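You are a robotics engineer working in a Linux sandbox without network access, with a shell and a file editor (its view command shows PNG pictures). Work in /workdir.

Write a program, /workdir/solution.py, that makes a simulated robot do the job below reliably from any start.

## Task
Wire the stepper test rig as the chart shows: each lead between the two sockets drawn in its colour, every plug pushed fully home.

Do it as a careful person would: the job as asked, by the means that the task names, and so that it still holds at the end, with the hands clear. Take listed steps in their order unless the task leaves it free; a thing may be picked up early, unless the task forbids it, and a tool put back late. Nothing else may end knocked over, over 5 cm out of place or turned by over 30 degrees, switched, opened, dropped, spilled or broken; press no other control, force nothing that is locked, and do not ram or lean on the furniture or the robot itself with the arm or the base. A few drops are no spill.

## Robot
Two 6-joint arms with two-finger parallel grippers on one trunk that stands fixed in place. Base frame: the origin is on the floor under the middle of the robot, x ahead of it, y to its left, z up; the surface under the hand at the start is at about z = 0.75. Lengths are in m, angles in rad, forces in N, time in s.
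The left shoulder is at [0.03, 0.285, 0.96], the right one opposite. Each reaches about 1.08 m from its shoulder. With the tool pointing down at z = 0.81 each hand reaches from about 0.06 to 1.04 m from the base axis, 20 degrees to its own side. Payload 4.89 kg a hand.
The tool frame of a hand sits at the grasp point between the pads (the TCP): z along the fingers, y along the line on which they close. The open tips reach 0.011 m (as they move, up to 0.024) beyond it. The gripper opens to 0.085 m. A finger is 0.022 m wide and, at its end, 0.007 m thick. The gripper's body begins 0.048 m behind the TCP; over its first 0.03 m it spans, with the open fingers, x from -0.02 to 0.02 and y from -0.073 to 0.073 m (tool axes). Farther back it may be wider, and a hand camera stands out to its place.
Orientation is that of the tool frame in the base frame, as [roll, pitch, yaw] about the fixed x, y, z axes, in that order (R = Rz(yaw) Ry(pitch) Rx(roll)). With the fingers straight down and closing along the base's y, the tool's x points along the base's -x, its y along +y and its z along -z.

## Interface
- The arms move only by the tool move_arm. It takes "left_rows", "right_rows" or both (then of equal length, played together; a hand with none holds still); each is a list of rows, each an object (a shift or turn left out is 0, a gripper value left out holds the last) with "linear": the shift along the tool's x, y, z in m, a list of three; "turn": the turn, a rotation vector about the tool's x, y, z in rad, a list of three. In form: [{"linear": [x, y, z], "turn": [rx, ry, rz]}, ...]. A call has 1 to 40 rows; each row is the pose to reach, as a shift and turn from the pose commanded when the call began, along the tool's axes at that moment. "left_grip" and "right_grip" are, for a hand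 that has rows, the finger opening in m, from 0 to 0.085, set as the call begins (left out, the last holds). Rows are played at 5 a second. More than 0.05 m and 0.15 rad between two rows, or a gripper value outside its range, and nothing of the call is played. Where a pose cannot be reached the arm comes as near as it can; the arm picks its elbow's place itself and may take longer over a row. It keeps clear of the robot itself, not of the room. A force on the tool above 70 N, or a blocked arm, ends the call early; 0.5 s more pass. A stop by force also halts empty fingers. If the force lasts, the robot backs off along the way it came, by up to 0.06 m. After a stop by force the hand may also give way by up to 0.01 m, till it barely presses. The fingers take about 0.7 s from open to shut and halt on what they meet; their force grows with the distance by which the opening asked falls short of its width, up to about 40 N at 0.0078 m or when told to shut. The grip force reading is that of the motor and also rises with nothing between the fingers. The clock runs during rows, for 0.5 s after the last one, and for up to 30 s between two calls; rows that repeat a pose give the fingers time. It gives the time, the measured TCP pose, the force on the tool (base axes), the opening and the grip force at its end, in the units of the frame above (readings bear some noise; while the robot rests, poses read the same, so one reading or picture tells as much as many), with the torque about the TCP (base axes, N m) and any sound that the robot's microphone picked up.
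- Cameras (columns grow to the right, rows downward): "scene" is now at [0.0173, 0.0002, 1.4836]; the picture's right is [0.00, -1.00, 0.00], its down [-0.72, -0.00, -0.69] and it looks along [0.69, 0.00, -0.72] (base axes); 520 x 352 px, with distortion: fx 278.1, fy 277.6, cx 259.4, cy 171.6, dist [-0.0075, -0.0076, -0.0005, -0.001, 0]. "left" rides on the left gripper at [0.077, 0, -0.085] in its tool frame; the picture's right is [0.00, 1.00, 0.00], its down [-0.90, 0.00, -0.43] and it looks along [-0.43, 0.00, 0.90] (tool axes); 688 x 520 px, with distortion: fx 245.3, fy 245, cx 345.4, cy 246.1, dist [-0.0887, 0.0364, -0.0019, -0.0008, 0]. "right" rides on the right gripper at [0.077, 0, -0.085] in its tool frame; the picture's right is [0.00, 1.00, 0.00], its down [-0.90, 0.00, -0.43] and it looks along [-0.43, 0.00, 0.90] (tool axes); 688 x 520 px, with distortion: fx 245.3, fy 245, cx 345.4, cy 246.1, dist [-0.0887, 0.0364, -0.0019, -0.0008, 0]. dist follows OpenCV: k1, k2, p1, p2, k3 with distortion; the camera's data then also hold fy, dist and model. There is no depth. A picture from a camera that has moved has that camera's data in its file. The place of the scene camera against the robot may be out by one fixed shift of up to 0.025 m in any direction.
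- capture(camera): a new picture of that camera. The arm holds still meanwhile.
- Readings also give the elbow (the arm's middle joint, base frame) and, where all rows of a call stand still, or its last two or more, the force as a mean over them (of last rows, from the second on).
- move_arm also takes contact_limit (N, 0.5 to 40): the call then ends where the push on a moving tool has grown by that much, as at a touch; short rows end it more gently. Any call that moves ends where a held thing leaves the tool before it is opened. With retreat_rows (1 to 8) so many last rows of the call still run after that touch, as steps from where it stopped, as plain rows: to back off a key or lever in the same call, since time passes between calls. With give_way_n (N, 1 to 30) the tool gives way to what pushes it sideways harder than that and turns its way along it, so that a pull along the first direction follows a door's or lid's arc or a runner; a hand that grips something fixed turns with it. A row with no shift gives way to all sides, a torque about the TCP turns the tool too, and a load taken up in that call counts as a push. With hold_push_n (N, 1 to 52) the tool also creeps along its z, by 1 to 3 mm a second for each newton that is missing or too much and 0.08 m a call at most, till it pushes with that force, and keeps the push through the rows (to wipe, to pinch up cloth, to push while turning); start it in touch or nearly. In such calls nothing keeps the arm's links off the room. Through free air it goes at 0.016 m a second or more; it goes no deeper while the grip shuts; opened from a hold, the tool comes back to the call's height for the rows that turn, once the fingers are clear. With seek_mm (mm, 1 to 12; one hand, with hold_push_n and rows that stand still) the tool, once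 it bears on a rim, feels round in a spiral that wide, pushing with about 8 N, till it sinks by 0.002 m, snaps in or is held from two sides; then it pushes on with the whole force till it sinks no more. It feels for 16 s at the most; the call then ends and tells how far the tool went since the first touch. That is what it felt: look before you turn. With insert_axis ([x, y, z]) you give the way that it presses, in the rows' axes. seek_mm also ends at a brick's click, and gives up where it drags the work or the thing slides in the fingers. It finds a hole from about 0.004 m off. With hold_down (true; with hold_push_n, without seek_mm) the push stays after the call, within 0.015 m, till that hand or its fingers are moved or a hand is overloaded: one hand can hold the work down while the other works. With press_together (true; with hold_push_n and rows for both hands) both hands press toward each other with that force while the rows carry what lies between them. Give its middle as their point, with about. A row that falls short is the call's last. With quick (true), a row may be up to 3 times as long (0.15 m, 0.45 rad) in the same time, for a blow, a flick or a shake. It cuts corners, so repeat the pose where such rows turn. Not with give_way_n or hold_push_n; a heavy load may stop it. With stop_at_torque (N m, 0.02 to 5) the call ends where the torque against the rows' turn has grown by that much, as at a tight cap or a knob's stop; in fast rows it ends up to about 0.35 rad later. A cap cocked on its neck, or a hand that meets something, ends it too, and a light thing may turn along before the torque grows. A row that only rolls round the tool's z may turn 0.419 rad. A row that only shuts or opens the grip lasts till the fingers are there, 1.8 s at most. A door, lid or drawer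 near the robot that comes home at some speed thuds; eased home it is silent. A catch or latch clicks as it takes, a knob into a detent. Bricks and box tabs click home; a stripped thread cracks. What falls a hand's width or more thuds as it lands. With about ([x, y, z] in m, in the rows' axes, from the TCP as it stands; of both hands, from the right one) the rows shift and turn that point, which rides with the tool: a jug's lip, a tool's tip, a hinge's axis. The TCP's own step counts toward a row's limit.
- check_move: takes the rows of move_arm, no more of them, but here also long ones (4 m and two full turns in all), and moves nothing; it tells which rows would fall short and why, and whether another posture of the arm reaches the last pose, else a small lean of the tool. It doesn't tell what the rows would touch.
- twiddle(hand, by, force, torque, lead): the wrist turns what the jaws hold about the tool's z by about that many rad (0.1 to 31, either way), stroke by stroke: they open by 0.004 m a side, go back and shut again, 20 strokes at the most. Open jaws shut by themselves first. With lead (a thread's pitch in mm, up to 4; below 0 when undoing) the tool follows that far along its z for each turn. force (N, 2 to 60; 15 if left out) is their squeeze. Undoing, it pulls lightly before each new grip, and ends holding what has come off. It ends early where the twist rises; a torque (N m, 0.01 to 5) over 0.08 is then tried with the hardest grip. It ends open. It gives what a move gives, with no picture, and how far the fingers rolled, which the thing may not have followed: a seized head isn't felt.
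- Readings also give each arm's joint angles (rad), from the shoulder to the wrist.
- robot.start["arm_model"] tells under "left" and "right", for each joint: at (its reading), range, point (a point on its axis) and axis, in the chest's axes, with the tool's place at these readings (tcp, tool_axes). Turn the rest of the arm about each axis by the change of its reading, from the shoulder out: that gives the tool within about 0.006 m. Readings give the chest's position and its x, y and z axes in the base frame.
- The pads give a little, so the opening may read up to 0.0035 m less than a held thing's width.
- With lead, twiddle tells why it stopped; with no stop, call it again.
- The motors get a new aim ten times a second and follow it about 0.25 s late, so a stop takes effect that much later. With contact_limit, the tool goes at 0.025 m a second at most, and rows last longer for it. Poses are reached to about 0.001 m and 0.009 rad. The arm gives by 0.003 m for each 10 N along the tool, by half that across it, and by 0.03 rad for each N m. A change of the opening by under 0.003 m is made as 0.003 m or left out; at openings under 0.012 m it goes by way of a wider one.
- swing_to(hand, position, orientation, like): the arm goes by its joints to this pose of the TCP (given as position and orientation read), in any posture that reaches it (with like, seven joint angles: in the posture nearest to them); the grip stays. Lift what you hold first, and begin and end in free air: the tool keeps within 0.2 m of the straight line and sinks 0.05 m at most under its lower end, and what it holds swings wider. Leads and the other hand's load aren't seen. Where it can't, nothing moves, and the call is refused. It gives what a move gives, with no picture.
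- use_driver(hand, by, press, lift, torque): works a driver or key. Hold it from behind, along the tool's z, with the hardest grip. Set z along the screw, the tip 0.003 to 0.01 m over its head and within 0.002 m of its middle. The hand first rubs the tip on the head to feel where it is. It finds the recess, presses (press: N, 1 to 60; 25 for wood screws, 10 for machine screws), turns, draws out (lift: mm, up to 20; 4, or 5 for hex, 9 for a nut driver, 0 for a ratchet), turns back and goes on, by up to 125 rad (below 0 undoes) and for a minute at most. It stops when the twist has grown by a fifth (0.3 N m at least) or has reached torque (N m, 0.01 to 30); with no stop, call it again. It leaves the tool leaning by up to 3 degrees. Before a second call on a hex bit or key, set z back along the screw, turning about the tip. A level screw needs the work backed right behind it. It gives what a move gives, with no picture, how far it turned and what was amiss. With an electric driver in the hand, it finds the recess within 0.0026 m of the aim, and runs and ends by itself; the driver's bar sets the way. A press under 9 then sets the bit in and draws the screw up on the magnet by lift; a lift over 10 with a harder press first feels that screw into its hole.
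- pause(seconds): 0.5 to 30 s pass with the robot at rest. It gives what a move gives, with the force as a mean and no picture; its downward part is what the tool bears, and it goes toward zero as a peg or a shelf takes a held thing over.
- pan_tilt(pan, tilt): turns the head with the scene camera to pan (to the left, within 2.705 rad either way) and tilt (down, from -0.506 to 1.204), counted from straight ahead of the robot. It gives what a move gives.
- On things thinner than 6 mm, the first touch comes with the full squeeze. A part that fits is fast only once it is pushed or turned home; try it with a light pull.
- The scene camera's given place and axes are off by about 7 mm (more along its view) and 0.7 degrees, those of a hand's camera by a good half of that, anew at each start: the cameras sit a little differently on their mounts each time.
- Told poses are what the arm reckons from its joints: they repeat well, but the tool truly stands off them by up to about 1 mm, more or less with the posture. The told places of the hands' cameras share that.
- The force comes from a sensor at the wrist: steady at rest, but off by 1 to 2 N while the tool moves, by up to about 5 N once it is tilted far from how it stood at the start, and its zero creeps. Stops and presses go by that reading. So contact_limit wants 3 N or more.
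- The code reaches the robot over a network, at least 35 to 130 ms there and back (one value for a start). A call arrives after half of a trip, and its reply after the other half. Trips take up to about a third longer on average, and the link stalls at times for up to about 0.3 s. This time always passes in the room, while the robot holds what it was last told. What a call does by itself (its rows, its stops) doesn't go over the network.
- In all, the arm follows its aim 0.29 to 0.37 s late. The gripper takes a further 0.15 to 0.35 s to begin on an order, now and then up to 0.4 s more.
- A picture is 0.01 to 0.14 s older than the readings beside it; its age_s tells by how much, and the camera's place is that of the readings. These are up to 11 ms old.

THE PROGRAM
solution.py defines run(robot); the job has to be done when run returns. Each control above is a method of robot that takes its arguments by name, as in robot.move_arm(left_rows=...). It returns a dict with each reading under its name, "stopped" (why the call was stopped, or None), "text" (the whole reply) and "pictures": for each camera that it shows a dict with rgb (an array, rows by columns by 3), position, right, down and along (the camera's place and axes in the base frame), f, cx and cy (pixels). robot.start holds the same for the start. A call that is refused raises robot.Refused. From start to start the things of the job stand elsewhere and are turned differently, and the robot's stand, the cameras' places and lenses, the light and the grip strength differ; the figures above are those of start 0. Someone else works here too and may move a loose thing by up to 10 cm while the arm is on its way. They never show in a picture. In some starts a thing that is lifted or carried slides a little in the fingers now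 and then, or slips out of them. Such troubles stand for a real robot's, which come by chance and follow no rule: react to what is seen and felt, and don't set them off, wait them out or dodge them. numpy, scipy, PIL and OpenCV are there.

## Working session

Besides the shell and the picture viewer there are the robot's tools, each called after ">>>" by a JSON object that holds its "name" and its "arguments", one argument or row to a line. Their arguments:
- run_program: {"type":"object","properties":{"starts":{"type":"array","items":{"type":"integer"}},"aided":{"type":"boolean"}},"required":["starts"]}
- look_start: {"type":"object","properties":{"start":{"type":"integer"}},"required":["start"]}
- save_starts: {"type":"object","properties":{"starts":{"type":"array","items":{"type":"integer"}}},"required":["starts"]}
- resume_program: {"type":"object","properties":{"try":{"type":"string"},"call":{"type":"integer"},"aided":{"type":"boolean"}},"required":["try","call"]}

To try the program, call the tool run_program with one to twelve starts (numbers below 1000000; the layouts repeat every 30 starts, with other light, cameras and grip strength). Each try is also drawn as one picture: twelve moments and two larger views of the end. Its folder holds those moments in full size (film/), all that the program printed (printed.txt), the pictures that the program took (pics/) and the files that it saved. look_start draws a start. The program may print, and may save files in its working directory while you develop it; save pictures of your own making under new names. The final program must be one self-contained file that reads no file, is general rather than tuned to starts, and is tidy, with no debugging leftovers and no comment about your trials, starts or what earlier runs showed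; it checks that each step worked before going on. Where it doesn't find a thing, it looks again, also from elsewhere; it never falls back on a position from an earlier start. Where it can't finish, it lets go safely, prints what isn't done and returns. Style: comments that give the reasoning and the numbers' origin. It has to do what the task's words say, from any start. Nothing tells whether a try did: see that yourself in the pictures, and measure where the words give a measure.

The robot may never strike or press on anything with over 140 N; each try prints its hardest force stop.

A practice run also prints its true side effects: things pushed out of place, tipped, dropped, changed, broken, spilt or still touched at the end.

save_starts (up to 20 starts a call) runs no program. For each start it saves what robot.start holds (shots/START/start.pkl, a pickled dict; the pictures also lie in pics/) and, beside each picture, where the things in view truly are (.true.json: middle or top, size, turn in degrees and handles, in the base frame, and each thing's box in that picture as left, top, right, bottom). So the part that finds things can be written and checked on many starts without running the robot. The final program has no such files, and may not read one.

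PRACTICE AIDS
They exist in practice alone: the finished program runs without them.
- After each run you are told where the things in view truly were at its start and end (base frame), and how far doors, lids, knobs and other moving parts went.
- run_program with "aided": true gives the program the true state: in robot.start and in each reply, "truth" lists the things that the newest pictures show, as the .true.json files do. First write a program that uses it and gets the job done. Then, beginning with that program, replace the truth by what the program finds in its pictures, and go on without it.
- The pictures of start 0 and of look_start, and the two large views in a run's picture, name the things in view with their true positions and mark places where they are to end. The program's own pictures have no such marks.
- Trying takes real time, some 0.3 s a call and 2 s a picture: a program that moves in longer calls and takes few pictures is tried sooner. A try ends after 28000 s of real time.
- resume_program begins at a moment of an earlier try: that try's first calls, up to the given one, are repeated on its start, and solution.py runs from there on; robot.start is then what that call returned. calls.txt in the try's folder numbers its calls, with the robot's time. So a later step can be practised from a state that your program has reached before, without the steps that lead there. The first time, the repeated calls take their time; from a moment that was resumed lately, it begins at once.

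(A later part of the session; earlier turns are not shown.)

View /workdir/v/z.png

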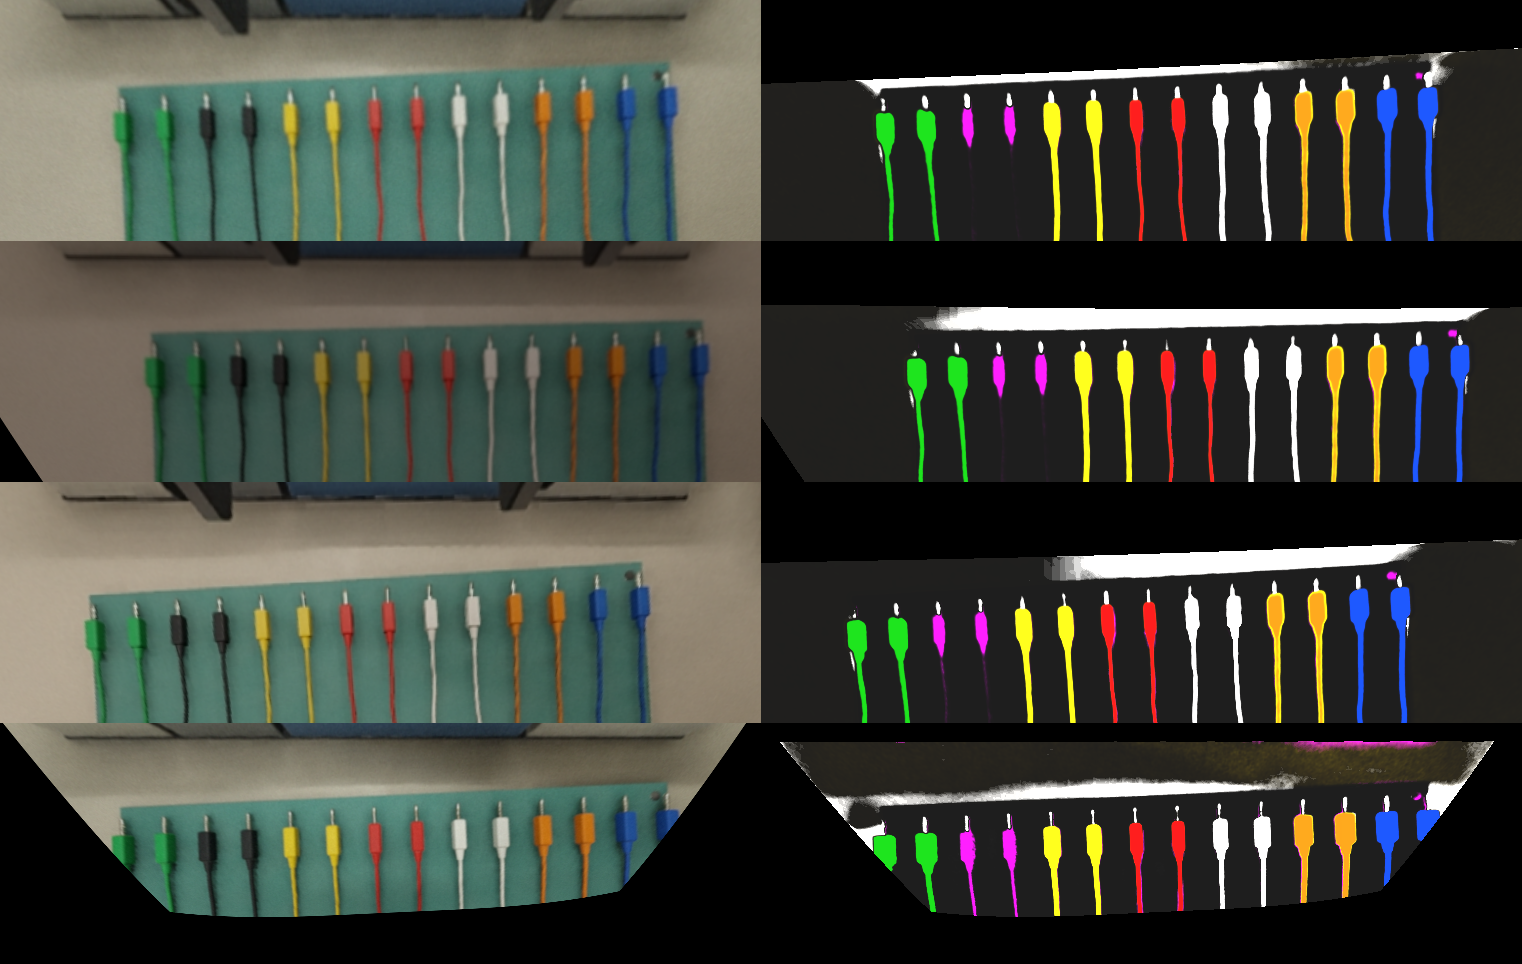

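```bash
cd /workdir && ls -la . src dev runs && cat src/p0_head.py src/p1_view.py
```

```text
.:
total 44
drwxr-xr-x  9 agent agent 4096 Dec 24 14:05 .
drwxr-xr-x 22 root  root  4096 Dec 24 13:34 ..
drwxr-xr-x  2 agent agent 4096 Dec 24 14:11 dev
drwxr-xr-x  2 agent agent 4096 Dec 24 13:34 pics
drwxr-xr-x 12 agent agent 4096 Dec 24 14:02 runs
drwxr-xr-x 32 agent agent 4096 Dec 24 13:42 shots
-rw-r--r--  1 agent agent 4538 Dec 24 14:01 solution.py
drwxr-xr-x  2 agent agent 4096 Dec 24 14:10 src
drwxr-xr-x  3 agent agent 4096 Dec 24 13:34 start0
drwxr-xr-x  2 agent agent 4096 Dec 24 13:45 v

dev:
total 44
drwxr-xr-x 2 agent agent 4096 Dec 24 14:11 .
drwxr-xr-x 9 agent agent 4096 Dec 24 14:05 ..
-rw-r--r-- 1 agent agent 2031 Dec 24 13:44 base.py
-rw-r--r-- 1 agent agent  686 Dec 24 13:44 geo.py
-rw-r--r-- 1 agent agent  652 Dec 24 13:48 mont.py
-rw-r--r-- 1 agent agent 2061 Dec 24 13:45 t1.py
-rw-r--r-- 1 agent agent 1448 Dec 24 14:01 t2.py
-rw-r--r-- 1 agent agent 1454 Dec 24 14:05 t3.py
-rw-r--r-- 1 agent agent 1983 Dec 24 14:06 t4.py
-rw-r--r-- 1 agent agent 1662 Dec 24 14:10 t5.py
-rw-r--r-- 1 agent agent  962 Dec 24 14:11 t6.py

runs:
total 48
drwxr-xr-x 12 agent agent 4096 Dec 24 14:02 .
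drwxr-xr-x  9 agent agent 4096 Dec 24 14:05 ..
drwxr-xr-x  4 agent agent 4096 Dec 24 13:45 003_start0
drwxr-xr-x  4 agent agent 4096 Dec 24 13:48 004_start0
drwxr-xr-x  4 agent agent 4096 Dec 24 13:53 005_start0
drwxr-xr-x  4 agent agent 4096 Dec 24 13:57 006_start0
drwxr-xr-x  4 agent agent 4096 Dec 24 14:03 007_start13
drwxr-xr-x  4 agent agent 4096 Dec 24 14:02 007_start17
drwxr-xr-x  4 agent agent 4096 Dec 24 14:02 007_start2
drwxr-xr-x  4 agent agent 4096 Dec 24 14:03 007_start20
drwxr-xr-x  4 agent agent 4096 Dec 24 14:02 007_start24
drwxr-xr-x  4 agent agent 4096 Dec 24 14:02 007_start8

src:
total 36
drwxr-xr-x 2 agent agent 4096 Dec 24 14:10 .
drwxr-xr-x 9 agent agent 4096 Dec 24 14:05 ..
-rw-r--r-- 1 agent agent 2390 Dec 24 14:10 p0_head.py
-rw-r--r-- 1 agent agent 3614 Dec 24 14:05 p1_view.py
-rw-r--r-- 1 agent agent 7498 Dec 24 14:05 p2_rig.py
-rw-r--r-- 1 agent agent 8415 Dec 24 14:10 p3_plugs.py
"""Wire the stepper test rig as its chart shows.

One hand does the whole job. It reads the chart, then measures the row of sockets from several
directions, which also calibrates its camera. A plugged lead hangs over the front of the mat,
so leads that it would cover are first drawn back, and a lead that lies far from its sockets
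is walked there along the back of the mat, one plug at a time. Each plug is pushed in until
it snaps, and at the end every socket is inspected.
"""
from collections import namedtuple
from itertools import product

import cv2
import numpy as np
from scipy.ndimage import map_coordinates
from scipy.optimize import least_squares, linear_sum_assignment, minimize
from scipy.spatial.transform import Rotation

# Sizes of the equipment in m, measured in calibrated hand-camera pictures and by touch.
TABLE_Z = 0.750
MAT_Z = TABLE_Z + 0.006
MAT_SIZE = np.array([0.25, 0.56])
SOCKET_Z = TABLE_Z + 0.050
SOCKET_RADIUS = 0.0072
BOX_TOP_Z = TABLE_Z + 0.125
SOCKET_NAMES = ("SUPPLY -", "SUPPLY +", "AMMETER IN", "AMMETER OUT", "DRIVER V+", "DRIVER GND",
                "DRIVER A", "DRIVER B", "DRIVER C", "DRIVER D",
                "MOTOR 1", "MOTOR 2", "MOTOR 3", "MOTOR 4")
# How far each of these lies to the left of the row's middle.
SOCKET_LEFT = np.array([286, 248, 170.5, 132.5, 65, 29, -7, -43, -79, -115,
                        -175, -211, -247, -283]) / 1000
# A plug is a square body with a pin in front and a conical sleeve behind. Its place is the
# middle of the body.
BODY_HALF, BODY_HALF_WIDTH, PIN, SLEEVE = 0.0145, 0.006, 0.018, 0.012
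TIP = BODY_HALF + PIN

# The chart's inks as red, green and blue fractions of the paper round them.
CHART_INKS = {"black": (0.33, 0.32, 0.31), "red": (0.83, 0.36, 0.33), "orange": (0.94, 0.69, 0.39),
              "yellow": (0.96, 0.88, 0.38), "green": (0.35, 0.73, 0.46), "blue": (0.35, 0.52, 0.81),
              "white": (0.99, 0.99, 0.99)}
# Mean and spread of log(red / green) and log(blue / green), less the mat's own values in the
# same picture, which cancels the light's colour. Black and white are told apart by brightness.
HUES = {"red": (1.40, -0.04, 0.28, 0.14), "orange": (0.92, -1.10, 0.13, 0.35),
        "yellow": (0.50, -1.00, 0.10, 0.35), "green": (-0.66, -0.48, 0.20, 0.12),
        "blue": (-0.28, 0.65, 0.18, 0.16), "grey": (0.41, 0.03, 0.13, 0.10),
        "mat": (0.0, 0.0, 0.13, 0.10)}


# ---------------------------------------------------------------- geometry and pictures

UP = np.array([0.0, 0.0, 1.0])


def heading(yaw):
    return np.array([np.cos(yaw), np.sin(yaw), 0.0])


def leftward(yaw):
    return heading(yaw + np.pi / 2)


def wrapped(angle):
    return (angle + np.pi) % (2 * np.pi) - np.pi


def tool_axes(yaw, tilt):
    """Fingers down, their tips swung by tilt toward the heading yaw; the camera trails behind."""
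    return Rotation.from_euler("yz", [-tilt, yaw]).as_matrix() @ np.diag([-1.0, 1.0, -1.0])


def disc(radius):
    size = 2 * int(radius) + 1
    return cv2.getStructuringElement(cv2.MORPH_ELLIPSE, (size, size))


class View:
    """A picture and the camera that took it. mount is the correction to the camera's told
    pose: a shift and a rotation vector in the camera's own axes."""

    def __init__(self, picture, mount=(0, 0, 0, 0, 0, 0)):
        self.rgb = np.asarray(picture["rgb"], np.float32)
        self.dist = np.array(picture.get("dist", np.zeros(5)), float)
        self.matrix = np.array([[picture["f"], 0, picture["cx"]],
                                [0, picture.get("fy", picture["f"]), picture["cy"]], [0, 0, 1.0]])
        self.told = (np.array(picture["position"], float),
                     np.column_stack([picture["right"], picture["down"], picture["along"]]))
        self.set_mount(mount)

    def set_mount(self, mount):
        position, axes = self.told
        self.position = position + axes @ np.asarray(mount[:3], float)
        self.axes = axes @ Rotation.from_rotvec(mount[3:6]).as_matrix()

    def project(self, points):
        """Pixels of base-frame points, in an array of any shape. Far outside the field of view
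        the lens model folds back, so such points are sent off the picture."""
        local = (np.asarray(points, float) - self.position) @ self.axes
        depth = np.maximum(local[..., 2], 1e-6)
        x, y = local[..., 0] / depth, local[..., 1] / depth
        r2 = np.minimum(x * x + y * y, 9.0)
        k1, k2, p1, p2, k3 = self.dist
        gain = 1 + r2 * (k1 + r2 * (k2 + r2 * k3))
        bent = np.stack([x * gain + 2 * p1 * x * y + p2 * (r2 + 2 * x * x),
                         y * gain + 2 * p2 * x * y + p1 * (r2 + 2 * y * y)], -1)
        pixels = bent * np.diag(self.matrix)[:2] + self.matrix[:2, 2]
        return np.where((r2 < 4.5)[..., None], pixels, -1000.0)

    def rays(self, pixels):
        flat = cv2.undistortPointsIter(np.asarray(pixels, float).reshape(-1, 1, 2), self.matrix,
                                       self.dist, None, None, (3, 30, 1e-6)).reshape(-1, 2)
        return np.column_stack([flat, np.ones(len(flat))]) @ self.axes.T

    def on_plane(self, pixels, point, normal=UP):
        rays = self.rays(pixels)
        return self.position + rays * ((point - self.position) @ normal / (rays @ normal))[:, None]

    def sample(self, image, points, outside=0.0):
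        """Values of an image of this view's size at a 2-D array of base-frame points."""
        pixels = self.project(points).astype(np.float32)
        return cv2.remap(image, pixels[..., 0], pixels[..., 1], cv2.INTER_LINEAR,
                         borderMode=cv2.BORDER_CONSTANT, borderValue=(outside,) * 4)


def grid(centre, row_axis, column_axis, half_rows, half_columns, step):
    """A 2-D array of points on a plane, with centre in its middle."""
    rows, columns = (np.arange(-round(half / step), round(half / step) + 1) * step
                     for half in (half_rows, half_columns))
    return centre + rows[:, None, None] * row_axis + columns[None, :, None] * column_axis
```

```bash
cd /workdir && cat src/p2_rig.py src/p3_plugs.py
```

```text
# ---------------------------------------------------------------- sockets and chart

def find_row(view, ink, radius, span):
    """Pixels of 14 round marks spaced like the sockets, and their mean contrast.

    ink is an image that is high on the marks, radius their size and span the least and
    greatest length of the row, in pixels. Any two strong blobs are tried as marks near the
    two ends, under a range of foreshortenings. The hand camera hangs upside down, so the
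    rig's left end is on the picture's right.
    """
    ink = cv2.undistort(ink, view.matrix, view.dist)
    blob = cv2.GaussianBlur(ink, (0, 0), 0.45 * radius) - cv2.GaussianBlur(ink, (0, 0), 1.2 * radius)
    # The weaker of the two curvatures tells a dot from a line or an edge.
    soft = cv2.GaussianBlur(ink, (0, 0), 0.7 * radius)
    xx, yy, xy = (cv2.Sobel(soft, cv2.CV_32F, *order) for order in ((2, 0), (0, 2), (1, 1)))
    roundness = (-(xx + yy) / 2 - np.hypot((xx - yy) / 2, xy)) * radius ** 2 / 4
    response = np.sqrt(np.clip(np.minimum(roundness, 2 * blob), 0, None))
    v, u = np.nonzero((response == cv2.dilate(response, disc(radius))) & (response > 0))
    peaks = np.column_stack([u, v])[np.argsort(-response[v, u])[:200]].astype(float)
    first, last = (peaks[i.ravel()] for i in np.indices((len(peaks),) * 2))
    run = first - last
    level = (run[:, 0] > 0.6 * span[0]) & (run[:, 0] < span[1]) & (abs(run[:, 1]) < 0.3 * run[:, 0])
    first, run = first[level], run[level]
    best, marks = 0.0, None
    for (i, j), keystone in product(((0, 13), (1, 12), (2, 11), (3, 10)), np.arange(-0.3, 0.31, 0.02)):
        share = SOCKET_LEFT / np.ptp(SOCKET_LEFT)
        share = share / (1 + keystone * share)
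        tried = first[:, None] - run[:, None] * ((share - share[i]) / (share[j] - share[i]))[:, None]
        score = map_coordinates(response, [tried[..., 1], tried[..., 0]], order=1).mean(1)
        length = tried[:, 0, 0] - tried[:, -1, 0]
        score[(length < span[0]) | (length > span[1])] = 0
        if len(score) and score.max() > best:
            best, marks = score.max(), tried[score.argmax()]
    if marks is None:
        return None, 0.0
    rays = np.column_stack([marks, np.ones(len(marks))]) @ np.linalg.inv(view.matrix).T
    return view.project(view.position + rays @ view.axes.T), best


class Rig:
    """The row of sockets: its middle, and the heading along which plugs go in."""

    def __init__(self, middle, yaw):
        self.middle, self.yaw = np.array(middle, float), yaw
        self.inward, self.left = heading(yaw), leftward(yaw)
        self.sockets = self.middle + SOCKET_LEFT[:, None] * self.left

    def before(self, points):
        """How far points lie in front of the panel."""
        return (self.middle - points) @ self.inward


def socket_ink(view):
    """Black and red socket rings are both darker in green and blue than any of the panels."""
    return -np.log(view.rgb[..., 1] + view.rgb[..., 2] + 30)


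def measure_socket(view, ink, rig, index, reach):
    """Pixel of a socket's centre within reach of where it is expected, or None."""
    step, half = 0.0005, 0.0095
    radius = np.linalg.norm(grid(np.zeros(3), UP, rig.left, half, half, step), axis=2)
    ring = np.clip((SOCKET_RADIUS - radius) / 0.0015 + 0.5, 0, 1).astype(np.float32)
    # The metal bush in the middle glints, and the labels begin just outside: leave both out.
    used = ((radius > 0.004) & (radius <= half)).astype(np.float32)
    points = grid(rig.sockets[index], UP, rig.left, half + reach, half + reach, step)
    patch = view.sample(ink, points, np.nan)
    if np.isnan(patch).any():
        return None
    match = np.nan_to_num(cv2.matchTemplate(patch - patch.mean(), ring, cv2.TM_CCOEFF_NORMED, mask=used))
    peak = np.array(np.unravel_index(match.argmax(), match.shape))
    if match.max() < 0.72 or peak.min() == 0 or peak.max() == len(match) - 1:
        return None
    near = match[peak[0] - 1:peak[0] + 2, peak[1] - 1:peak[1] + 2]
    fraction = [(a - c) / (2 * (a - 2 * b + c)) for a, b, c in (near[:, 1], near[1])]
    up, left = (peak + fraction - len(match) // 2) * step
    return view.project(rig.sockets[index] + up * UP + left * rig.left)


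def spot_rig(view):
    """The rig's rough pose from one view of its front, or None."""
    marks, _ = find_row(view, socket_ink(view), 6.0, (350, 760))
    if marks is None:
        return None
    points = view.on_plane(marks, SOCKET_Z * UP)
    along, middle = np.polyfit(SOCKET_LEFT, points, 1)
    if abs(np.linalg.norm(along) - 1) > 0.1:
        return None
    return Rig(middle, np.arctan2(-along[0], along[1]))


def calibrate(views, rig):
    """Fit the rig's pose and the hand camera's mount to the sockets as seen from several
    directions. Returns both, or None if too few sockets agree."""
    inks = [socket_ink(view) for view in views]
    state = np.r_[np.zeros(6), rig.middle, rig.yaw]

    def misfit(state):
        sockets, errors = Rig(state[6:9], state[9]).sockets, []
        for view, found in zip(views, seen):
            view.set_mount(state[:6])
            errors += [view.project(sockets[index]) - pixel for index, pixel in found]
        # Weak priors: the mount is out by about 4 mm and 0.007 rad, the row's height is known.
        priors = np.r_[state[:3] / 0.004, state[3:6] / 0.007, (state[8] - SOCKET_Z) / 0.002]
        return np.r_[np.ravel(errors), priors]

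    for reach in (0.012, 0.006, 0.003):
        rig, seen = Rig(state[6:9], state[9]), []
        for view, ink in zip(views, inks):
            view.set_mount(state[:6])
            # Sockets seen at a grazing angle or behind the fingers would only mislead.
            rays = rig.sockets - view.position
            plain = (rays @ rig.inward > 0.4 * np.linalg.norm(rays, axis=1)) \
                & (view.project(rig.sockets)[:, 1] < view.matrix[1, 2] + 25)
            found = [(i, measure_socket(view, ink, rig, i, reach)) for i in np.nonzero(plain)[0]]
            seen.append([(i, pixel) for i, pixel in found if pixel is not None])
        if sum(len(found) >= 4 for found in seen) < 3:
            return None
        state = least_squares(misfit, state, loss="soft_l1", f_scale=0.7, x_scale=0.01).x
    errors = np.linalg.norm(misfit(state)[:-7].reshape(-1, 2), axis=1)
    if np.median(errors) > 1.0 or len({i for found in seen for i, _ in found}) < 12:
        return None
    return Rig(state[6:9], state[9]), state[:6]


def read_chart(view):
    """{colour: (left socket, right socket)} from the chart's row of coloured dots, or None.

    The chart draws the sockets in the order and spacing that they have on the rig.
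    """
    soft = cv2.GaussianBlur(view.rgb, (0, 0), 0.7)
    paper = cv2.blur(cv2.morphologyEx(soft, cv2.MORPH_CLOSE, disc(12)), (15, 15))
    tint = soft / np.maximum(paper, 1)
    marks, _ = find_row(view, 1 - tint.min(2), 3.5, (170, 420))
    if marks is None:
        return None
    dots = np.array([cv2.getRectSubPix(tint, (3, 3), tuple(mark)).mean((0, 1)) for mark in marks])
    names = 2 * list(CHART_INKS)
    cost = np.linalg.norm(dots[:, None] - np.array([CHART_INKS[name] for name in names]), axis=2)
    sockets, chosen = linear_sum_assignment(cost ** 2)
    # Every dot must look most like the colour that it was given, and fairly like it.
    if (cost[sockets, chosen] > np.minimum(cost.min(1) + 1e-6, 0.35)).any():
        return None
    return {name: tuple(int(i) for i in sockets if names[chosen[i]] == name) for name in CHART_INKS}


# ---------------------------------------------------------------- mat and plugs

Plug = namedtuple("Plug", "middle yaw score")


def mat_pixels(rgb):
    """The mat's teal: much less red than green, and nearly as much blue."""
    red, green, blue = (cv2.GaussianBlur(rgb, (0, 0), 1.0) + 4).transpose(2, 0, 1)
    return (green > 1.22 * red) & (blue > 1.08 * red) & (blue < 1.03 * green) & (blue > 0.78 * green)


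def find_mat(view, tolerance):
    """The mat's outline (4 corners, x and y) from a picture that shows all of it, or None."""
    mask = cv2.morphologyEx(mat_pixels(view.rgb).astype(np.uint8), cv2.MORPH_OPEN, disc(1))
    outlines, _ = cv2.findContours(cv2.morphologyEx(mask, cv2.MORPH_CLOSE, disc(4)),
                                   cv2.RETR_EXTERNAL, cv2.CHAIN_APPROX_NONE)
    for outline in sorted(outlines, key=cv2.contourArea, reverse=True)[:4]:
        box = cv2.minAreaRect(view.on_plane(outline, MAT_Z * UP)[:, :2].astype(np.float32))
        if np.all(abs(np.sort(box[1]) - MAT_SIZE) < tolerance):
            return cv2.boxPoints(box)
    return None


def log_colour(rgb):
    logs = np.log(rgb + 8)
    return np.stack([logs[..., 0] - logs[..., 1], logs[..., 2] - logs[..., 1], logs.mean(-1)], -1)


def plug_parts(middle, yaw):
    """Corner points of a level plug's convex parts: body, sleeve, and the cord's stiff start."""
    axes = np.array([heading(yaw), leftward(yaw), UP])
    # The body's edges are rounded off by about 1 mm.
    wide, narrow = BODY_HALF_WIDTH, BODY_HALF_WIDTH - 0.001
    square = np.array([(a * s, b * t) for a, b in ((wide, narrow), (narrow, wide))
                       for s in (-1, 1) for t in (-1, 1)])
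    circle = np.array([(np.cos(a), np.sin(a)) for a in np.arange(8) * np.pi / 4])
    rear, tail = -BODY_HALF, -BODY_HALF - SLEEVE
    parts = (((BODY_HALF, square), (rear, square)),
             ((rear, 0.0043 * circle), (tail, 0.0025 * circle)),
             ((tail, 0.002 * circle), (tail - 0.006, 0.002 * circle)))
    return [middle + np.vstack([np.column_stack([np.full(8, x), ring]) for x, ring in part]) @ axes
            for part in parts]


class Plan:
    """A picture redrawn on a level plane and sorted into the colours of the leads.

    Rows run away from the rig and columns to its right. Pixels below the row fingers show the
    gripper and are left out.
    """

    def __init__(self, view, fingers, rig, middle, half_depth, half_width, step):
        self.view, self.middle, self.step, self.yaw = view, np.array(middle), step, rig.yaw
        self.axes = np.array([-rig.left, -rig.inward])
        self.points = grid(self.middle, self.axes[1], self.axes[0], half_depth, half_width, step)
        soft = cv2.GaussianBlur(view.rgb, (0, 0), 0.7)
        mat = mat_pixels(view.rgb)
        reference = log_colour(np.median(soft[mat] if mat.sum() > 500 else soft.reshape(-1, 3), 0))
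        soft[max(int(fingers), 0):] = np.nan
        rgb = view.sample(soft, self.points, np.nan)
        self.seen = ~np.isnan(rgb[..., 0])
        colour = log_colour(np.nan_to_num(rgb)) - reference
        fit = {name: np.exp(-np.hypot((colour[..., 0] - a) / da, (colour[..., 1] - b) / db) * 2)
               for name, (a, b, da, db) in HUES.items()}
        total = sum(fit.values()) + 1e-5
        self.share = {name: (value / total * self.seen).astype(np.float32) for name, value in fit.items()}
        # The table is grey too, and shadows fall on everything: black and white must stand out
        # from their surroundings, taken as the median over 50 mm.
        level = np.clip(128 + 64 * np.where(self.seen, colour[..., 2], 0), 0, 255).astype(np.uint8)
        rise = (level - cv2.medianBlur(level, int(0.025 / step) * 2 + 1).astype(np.float32)) / 64
        grey = self.share.pop("grey")
        self.share["black"] = grey * np.clip((-rise - 0.1) / 0.25, 0, 1) * (colour[..., 2] < -0.1)
        self.share["white"] = grey * np.clip((rise - 0.05) / 0.12, 0, 1) * (colour[..., 2] > 0)
        del self.share["mat"]

    def pixels(self, points):
        """Where points at any height show in the plan."""
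        eye = self.view.position
        flat = eye + (points - eye) * ((self.middle[2] - eye[2]) / (points[..., 2] - eye[2]))[..., None]
        return (flat - self.middle) @ self.axes.T / self.step + (np.array(self.seen.shape[::-1]) - 1) / 2

    def silhouette(self, parts):
        mask = np.zeros(self.seen.shape, np.uint8)
        for part in parts:
            cv2.fillConvexPoly(mask, cv2.convexHull(np.round(self.pixels(part) * 16).astype(np.int32)), 1, shift=4)
        return mask > 0

    def hide(self, mask):
        self.seen &= ~mask
        for share in self.share.values():
            share[mask] = 0

    def agreement(self, share, middle, yaw):
        """How well a plug at this pose explains a colour: 1 if its outline is filled and the
        3 mm round it are empty. Summed over strips across the plug, so that it varies smoothly."""
        axes = np.array([heading(yaw), leftward(yaw)])[:, :2] @ self.axes[:, :2].T
        hulls = [cv2.convexHull((self.pixels(part) @ axes.T).astype(np.float32))[:, 0]
                 for part in plug_parts(middle, yaw)]
        start, end = hulls[2][:, 0].min(), hulls[0][:, 0].max()
        rim = 0.003 / self.step
        along = np.r_[np.linspace(start, end, 48)[1:] - (end - start) / 94, end + rim * np.array([1, 3, 5]) / 6]
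        low, high = np.full(50, np.inf), np.full(50, -np.inf)
        for hull in hulls:
            a, b = hull, np.roll(hull, -1, 0)
            t = (along[:, None] - a[:, 0]) / (b[:, 0] - a[:, 0] + 1e-9)
            across = np.where((t >= 0) & (t <= 1), a[:, 1] + t * (b[:, 1] - a[:, 1]), np.nan)
            low, high = np.fmin(low, np.fmin.reduce(across, 1)), np.fmax(high, np.fmax.reduce(across, 1))
        low[47:], high[47:] = low[44], high[44]
        inside = low[:, None] + (high - low)[:, None] * (np.arange(10) + 0.5) / 10
        beside = np.hstack([low[:, None] - rim * np.array([1, 3, 5]) / 6, high[:, None] + rim * np.array([1, 3, 5]) / 6])
        across = np.hstack([inside, beside])
        pixels = np.stack([np.broadcast_to(along[:, None], across.shape), across], -1) @ axes
        values = map_coordinates(share, [pixels[..., 1], pixels[..., 0]], order=1)
        area = np.hstack([np.repeat((high - low)[:, None] / 10, 10, 1), np.full((50, 6), rim / 3)])
        own = np.zeros(area.shape, bool)
        own[:47, :10] = True
        return ((values * area)[own].sum() - (values * area)[~own].sum()) / area[own].sum()

    def fit(self, share, middle, yaw):
        def pose(change):
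            return middle + np.r_[change[:2] / 1000, 0], yaw + change[2] / 20

        result = minimize(lambda change: -self.agreement(share, *pose(change)), np.zeros(3),
                          method="Nelder-Mead", options={"initial_simplex": 2 * np.eye(4, 3) - 0.5,
                                                         "xatol": 0.1, "fatol": 0.002, "maxfev": 120})
        middle, yaw = pose(result.x)
        return Plug(middle, wrapped(yaw), -result.fun)

    def plugs(self, name, count):
        """Up to count plugs of this colour that lie in the plane, the plainest first."""
        share, found = self.share[name].copy(), []
        offsets = grid(np.zeros(3), self.axes[1], self.axes[0], 0.018, 0.018, self.step)
        turns = np.arange(12) * np.pi / 12
        bodies = [((abs(offsets @ heading(turn)) < BODY_HALF) & (abs(offsets @ leftward(turn)) < BODY_HALF_WIDTH))
                  for turn in turns]
        for _ in range(count + 2):
            filled = np.array([cv2.filter2D(share, -1, (body / body.sum()).astype(np.float32),
                                            borderType=cv2.BORDER_CONSTANT) for body in bodies])
            turn, row, column = np.unravel_index(filled.argmax(), filled.shape)
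            if filled.max() < 0.5:
                break
            # The sleeve and the cord tell which end is the back.
            plug = max((self.fit(share, self.points[row, column], turns[turn] + half) for half in (0, np.pi)),
                       key=lambda plug: plug.score)
            if plug.score > 0.45:
                found.append(plug)
            covered = self.silhouette(plug_parts(plug.middle, plug.yaw)[:2]).astype(np.uint8)
            share[cv2.dilate(covered, disc(0.0015 / self.step)) > 0] = 0
        return sorted(found, key=lambda plug: -plug.score)[:count]
```

```bash
cd /workdir && cat solution.py; cat dev/base.py; cat dev/t5.py dev/t6.py dev/mont.py
```

```text
import numpy as np, cv2, pickle, time
from scipy.spatial.transform import Rotation as Rot

def tool(yaw=0.0, tilt=0.0):
    down = np.diag([-1.0, 1.0, -1.0])
    return Rot.from_euler('z', yaw).as_matrix() @ Rot.from_euler('y', -tilt).as_matrix() @ down

class Arm:
    def __init__(s, robot, side):
        s.robot, s.side = robot, side
        s.read(robot.start); s.sync()
    def read(s, r):
        s.last = r
        s.p = np.array(r[s.side + '_position']); s.R = Rot.from_euler('xyz', r[s.side + '_orientation']).as_matrix()
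        s.F = np.array(r[s.side + '_ft_force']); s.w = r[s.side + '_width']
    def sync(s):
        s.cp, s.cR = s.p.copy(), s.R.copy()
    def rows(s, way, step=0.04, astep=0.12):
        out = []; p0, R0 = s.cp, s.cR
        for p, R in way:
            p = np.array(p, float)
            rv = Rot.from_matrix(R0.T @ R).as_rotvec()
            n = max(1, int(np.ceil(max(np.linalg.norm(p - p0) / step, np.linalg.norm(rv) / astep))))
            for i in range(1, n + 1):
                pi = p0 + (p - p0) * i / n; Ri = R0 @ Rot.from_rotvec(rv * i / n).as_matrix()
                out.append({'linear': (s.cR.T @ (pi - s.cp)).tolist(), 'turn': Rot.from_matrix(s.cR.T @ Ri).as_rotvec().tolist()})
            p0, R0 = p, R
        return out
    def go(s, way, grip=None, step=0.04, astep=0.12, hold=0, **kw):
        rows = s.rows(way, step, astep); rows += [rows[-1]] * hold
        a = {s.side + '_rows': rows}
        if grip is not None: a[s.side + '_grip'] = grip
        r = s.robot.move_arm(**a, **kw)
        s.read(r)
        if r['stopped']: print('STOP', r['stopped']); s.sync()
        else: s.cp, s.cR = np.array(way[-1][0], float), way[-1][1]
        return r
SH = []
def snap(robot, cam, tag, arm=None):
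    r = robot.capture(camera=cam)
    d = dict(r['pictures'][cam]); d['tag'] = tag; d['cam'] = cam
    if arm is not None: d['p'] = arm.p; d['R'] = arm.R; d['w'] = arm.w
    d['truth'] = r.get('truth')
    SH.append(d)
    pickle.dump(SH, open('snaps.pkl', 'wb'))
    return r
import numpy as np, cv2
def K(c): return np.array([[c['f'],0,c['cx']],[0,c['fy'],c['cy']],[0,0,1.]])
def Rc(c): return np.array([c['right'],c['down'],c['along']]).T
def rays(c,uv):
    n=cv2.undistortPointsIter(np.array(uv,float).reshape(-1,1,2),K(c),np.array(c['dist'],float),None,None,(3,50,1e-9)).reshape(-1,2)
    d=np.c_[n,np.ones(len(n))]@Rc(c).T
    return d/np.linalg.norm(d,axis=1,keepdims=True)
def onz(c,uv,z):
    d=rays(c,uv); p=np.array(c['position'])
    return p+d*((z-p[2])/d[:,2])[:,None]
def proj(c,P):
    q=(np.array(P,float).reshape(-1,3)-c['position'])@Rc(c)
    return cv2.projectPoints(q,np.zeros(3),np.zeros(3),K(c),np.array(c['dist'],float))[0].reshape(-1,2)
def find_mat(c):
    im=cv2.GaussianBlur(c['rgb'].astype(np.float32),(0,0),1.0)+4
    r,g,b=im.transpose(2,0,1)
    m=((g>1.22*r)&(b>1.08*r)&(b<1.03*g)).astype(np.uint8)
    m=cv2.morphologyEx(m,cv2.MORPH_CLOSE,np.ones((7,7)))
    n,lab,st,_=cv2.connectedComponentsWithStats(m)
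    for k in 1+np.argsort(-st[1:,4]):
        v,u=np.nonzero(lab==k)
        P=onz(c,np.c_[u,v],0.756)[:,:2]
        lo,hi=np.percentile(P,0.5,0),np.percentile(P,99.5,0)
        if np.all(abs(hi-lo-[0.25,0.55])<0.06): return (lo+hi)/2
MOUNT=np.array([0.077,0,-0.085])
def aim(target,yaw,tilt,dist,lead=12):
    T=tool(np.radians(yaw),np.radians(tilt))
    a=np.radians(25.5-lead)
    d=T@[-np.sin(a),0,np.cos(a)]
    return np.array(target)-dist*d-T@MOUNT,T
def run(robot):
    L, R = Arm(robot,'left'), Arm(robot,'right')
    M=find_mat(robot.start['pictures']['scene']); print(M)
    L.go([([0.40,0.62,1.12],tool())],step=0.048)
    def look(pose,tag):
        r=R.go([pose],step=0.048,astep=0.14,hold=1); print(tag,r['time_s'],(R.p-R.cp).round(4),R.p)
        snap(robot,'right',tag,R)
    look(aim([M[0]+0.41,M[1],1.03],0,48,0.29,8),'chart')
    look(([M[0]+0.05,M[1],0.99],tool()),'over')
    S=np.array([M[0]+0.2,M[1],0.8])
    look(aim(S+[0,-0.17,0],35,20,0.22),'c1')
    look(aim(S+[0,-0.13,0],-35,20,0.22),'c2')
    look(aim(S+[0,0,0],0,42,0.22),'c3')
    look(aim(S+[0,0.15,0],35,20,0.22),'c4')
    look(aim(S+[0,0.0,0],0,5,0.22,0),'c5')
    for y in (0.2,0,-0.2):
        look(([M[0]+0.07,M[1]+y,0.87],tool()),'mat')
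    for y in (-0.2,0.03,0.2):
        look(([M[0]+0.075,M[1]+y,0.825],tool(0,np.radians(15))),'hover')
    T=tool(0,np.radians(15))
    for dy in (0.33,-0.33):
        p=np.array([M[0]+0.19,M[1]+dy,0.82]); rows=[{'linear':(R.cR.T@(p-R.cp)).tolist(),'turn':[0,0,0]}]
        print(robot.check_move(right_rows=rows))
import numpy as np, cv2, pickle, time
from scipy.spatial.transform import Rotation as Rot

def tool(yaw=0.0, tilt=0.0):
    down = np.diag([-1.0, 1.0, -1.0])
    return Rot.from_euler('z', yaw).as_matrix() @ Rot.from_euler('y', -tilt).as_matrix() @ down

class Arm:
    def __init__(s, robot, side):
        s.robot, s.side = robot, side
        s.read(robot.start); s.sync()
    def read(s, r):
        s.last = r
        s.p = np.array(r[s.side + '_position']); s.R = Rot.from_euler('xyz', r[s.side + '_orientation']).as_matrix()
        s.F = np.array(r[s.side + '_ft_force']); s.w = r[s.side + '_width']
    def sync(s):
        s.cp, s.cR = s.p.copy(), s.R.copy()
    def rows(s, way, step=0.04, astep=0.12):
        out = []; p0, R0 = s.cp, s.cR
        for p, R in way:
            p = np.array(p, float)
            rv = Rot.from_matrix(R0.T @ R).as_rotvec()
            n = max(1, int(np.ceil(max(np.linalg.norm(p - p0) / step, np.linalg.norm(rv) / astep))))
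            for i in range(1, n + 1):
                pi = p0 + (p - p0) * i / n; Ri = R0 @ Rot.from_rotvec(rv * i / n).as_matrix()
                out.append({'linear': (s.cR.T @ (pi - s.cp)).tolist(), 'turn': Rot.from_matrix(s.cR.T @ Ri).as_rotvec().tolist()})
            p0, R0 = p, R
        return out
    def go(s, way, grip=None, step=0.04, astep=0.12, hold=0, **kw):
        rows = s.rows(way, step, astep); rows += [rows[-1]] * hold
        a = {s.side + '_rows': rows}
        if grip is not None: a[s.side + '_grip'] = grip
        r = s.robot.move_arm(**a, **kw)
        s.read(r)
        if r['stopped']: print('STOP', r['stopped']); s.sync()
        else: s.cp, s.cR = np.array(way[-1][0], float), way[-1][1]
        return r
SH = []
def snap(robot, cam, tag, arm=None):
    r = robot.capture(camera=cam)
    d = dict(r['pictures'][cam]); d['tag'] = tag; d['cam'] = cam
    if arm is not None: d['p'] = arm.p; d['R'] = arm.R; d['w'] = arm.w
    d['truth'] = r.get('truth')
    SH.append(d)
    pickle.dump(SH, open('snaps.pkl', 'wb'))
    return r
import pickle,glob,time
exec(''.join(open(f).read() for f in sorted(glob.glob('src/p[0-3]*.py'))))
np.set_printoptions(precision=2,suppress=True,linewidth=200)
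names='green black yellow red white orange blue'.split()
def plugs(truth):
    q=np.array([t['centre'] for t in truth if t['name']=='banana plug']); q=q[np.argsort(-q[:,1])]
    k=np.array([0,1,2,3,6,7,10,11,12,13]); f=np.polyfit(k,q,1)
    return np.arange(14)[:,None]*f[0]+f[1], np.arctan2(f[0][0],-f[0][1])
for s in range(30):
    m=find_mat(View(pickle.load(open(f'shots/{s}/start.pkl','rb'))['pictures']['scene']),0.06)
    if m is None: print('no mat',s)
for s in (24,20,13,8,17,2):
    S=pickle.load(open(f'runs/007_start{s}/snaps.pkl','rb'))
    V=[View(x) for x in S]; rig,m=calibrate(V[1:7],spot_rig(V[4]))
    P,yaw=plugs(S[1]['truth']); P=P-0.009*heading(yaw)
    V[1].set_mount(m); mat=find_mat(V[1],0.03); print(s,'mat',None if mat is None else (np.sort(cv2.minAreaRect(mat)[1])*1000, (mat.mean(0)-P.mean(0)[:2])*1000))
    for k in (1,6,8):
        v=V[k]; v.set_mount(m); t=time.time()
        plan=Plan(v,v.project(S[k]['p']+S[k]['R']@[0.011,0,0.026])[1],rig,rig.middle*[1,1,0]-0.17*rig.inward+0.762*UP,0.2,0.4,0.001)
        plan.hide(rig.before(plan.points)<0.008)
        E=[];sc=[]
        for n in names:
            for p in plan.plugs(n,2):
                i=np.argmin(np.linalg.norm(P-p.middle,axis=1)); E.append(np.r_[(p.middle-P[i])[:2]*1000,np.degrees(p.yaw-yaw)]); sc.append(n[:3]+'%.2f'%p.score+('' if names[i//2]==n else '!!'))
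        print('  ',k,len(E),np.median(E,0),np.abs(E-np.median(E,0)).max(0),*(sc if k==1 else [min(x[3:] for x in sc)]),round(time.time()-t,1))
import pickle,glob,time,sys
exec(''.join(open(f).read() for f in sorted(glob.glob('src/p[0-3]*.py'))))
COL={'red':(0,0,255),'orange':(0,140,255),'yellow':(0,255,255),'green':(0,200,0),'blue':(255,60,0),'black':(255,0,255),'white':(255,255,255)}
def show(plan):
    a=np.nan_to_num(plan.view.sample(plan.view.rgb,plan.points))[:,:,::-1]
    b=sum(plan.share[n][...,None]*np.array(c) for n,c in COL.items())+30*plan.seen[...,None]
    return np.clip(np.hstack([a,b]),0,255).astype(np.uint8)
if __name__=='__main__':
  out=[]
  for s,k in ((24,1),(17,1),(20,1),(24,6)):
    S=pickle.load(open(f'runs/007_start{s}/snaps.pkl','rb'))
    V=[View(x) for x in S]; rig,m=calibrate(V[1:7],spot_rig(V[4]))
    v=V[k]; v.set_mount(m)
    plan=Plan(v,v.project(S[k]['p']+S[k]['R']@[0.011,0,0.026])[1],rig,rig.middle*[1,1,0]-0.11*rig.inward+0.762*UP,0.12,0.38,0.001)
    plan.hide(rig.before(plan.points)<0.008); out.append(show(plan))
  cv2.imwrite('v/z.png',np.vstack(out))
import sys,pickle,cv2,numpy as np
def mont(ims,out,cols=3,w=560):
    o=[]
    for im,t in ims:
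        h=int(w*520/688); im=cv2.resize(np.ascontiguousarray(im),(w,h),interpolation=cv2.INTER_AREA)
        cv2.putText(im,t,(4,h-8),0,0.7,(0,255,255),2); o.append(im)
    while len(o)%cols: o.append(np.zeros_like(o[0]))
    cv2.imwrite(out,np.vstack([np.hstack(o[i:i+cols]) for i in range(0,len(o),cols)]))
if __name__=='__main__':
    S=pickle.load(open(sys.argv[1]+'/snaps.pkl','rb'))
    idx=eval(sys.argv[2]) if len(sys.argv)>2 else range(len(S))
    mont([(S[i]['rgb'][:,:,::-1],f"{i} {S[i]['tag']}") for i in idx],'v/a.png',*map(int,sys.argv[3:]))
```

```bash
cd /workdir && nproc && free -g && python3 dev/t6.py && python3 dev/mont.py runs/007_start17 "[1,7,8,10,11,4]" 3 600
```

```text
2
               total        used        free      shared  buff/cache   available
Mem:               3           0           3           0           0           3
Swap:              0           0           0
```

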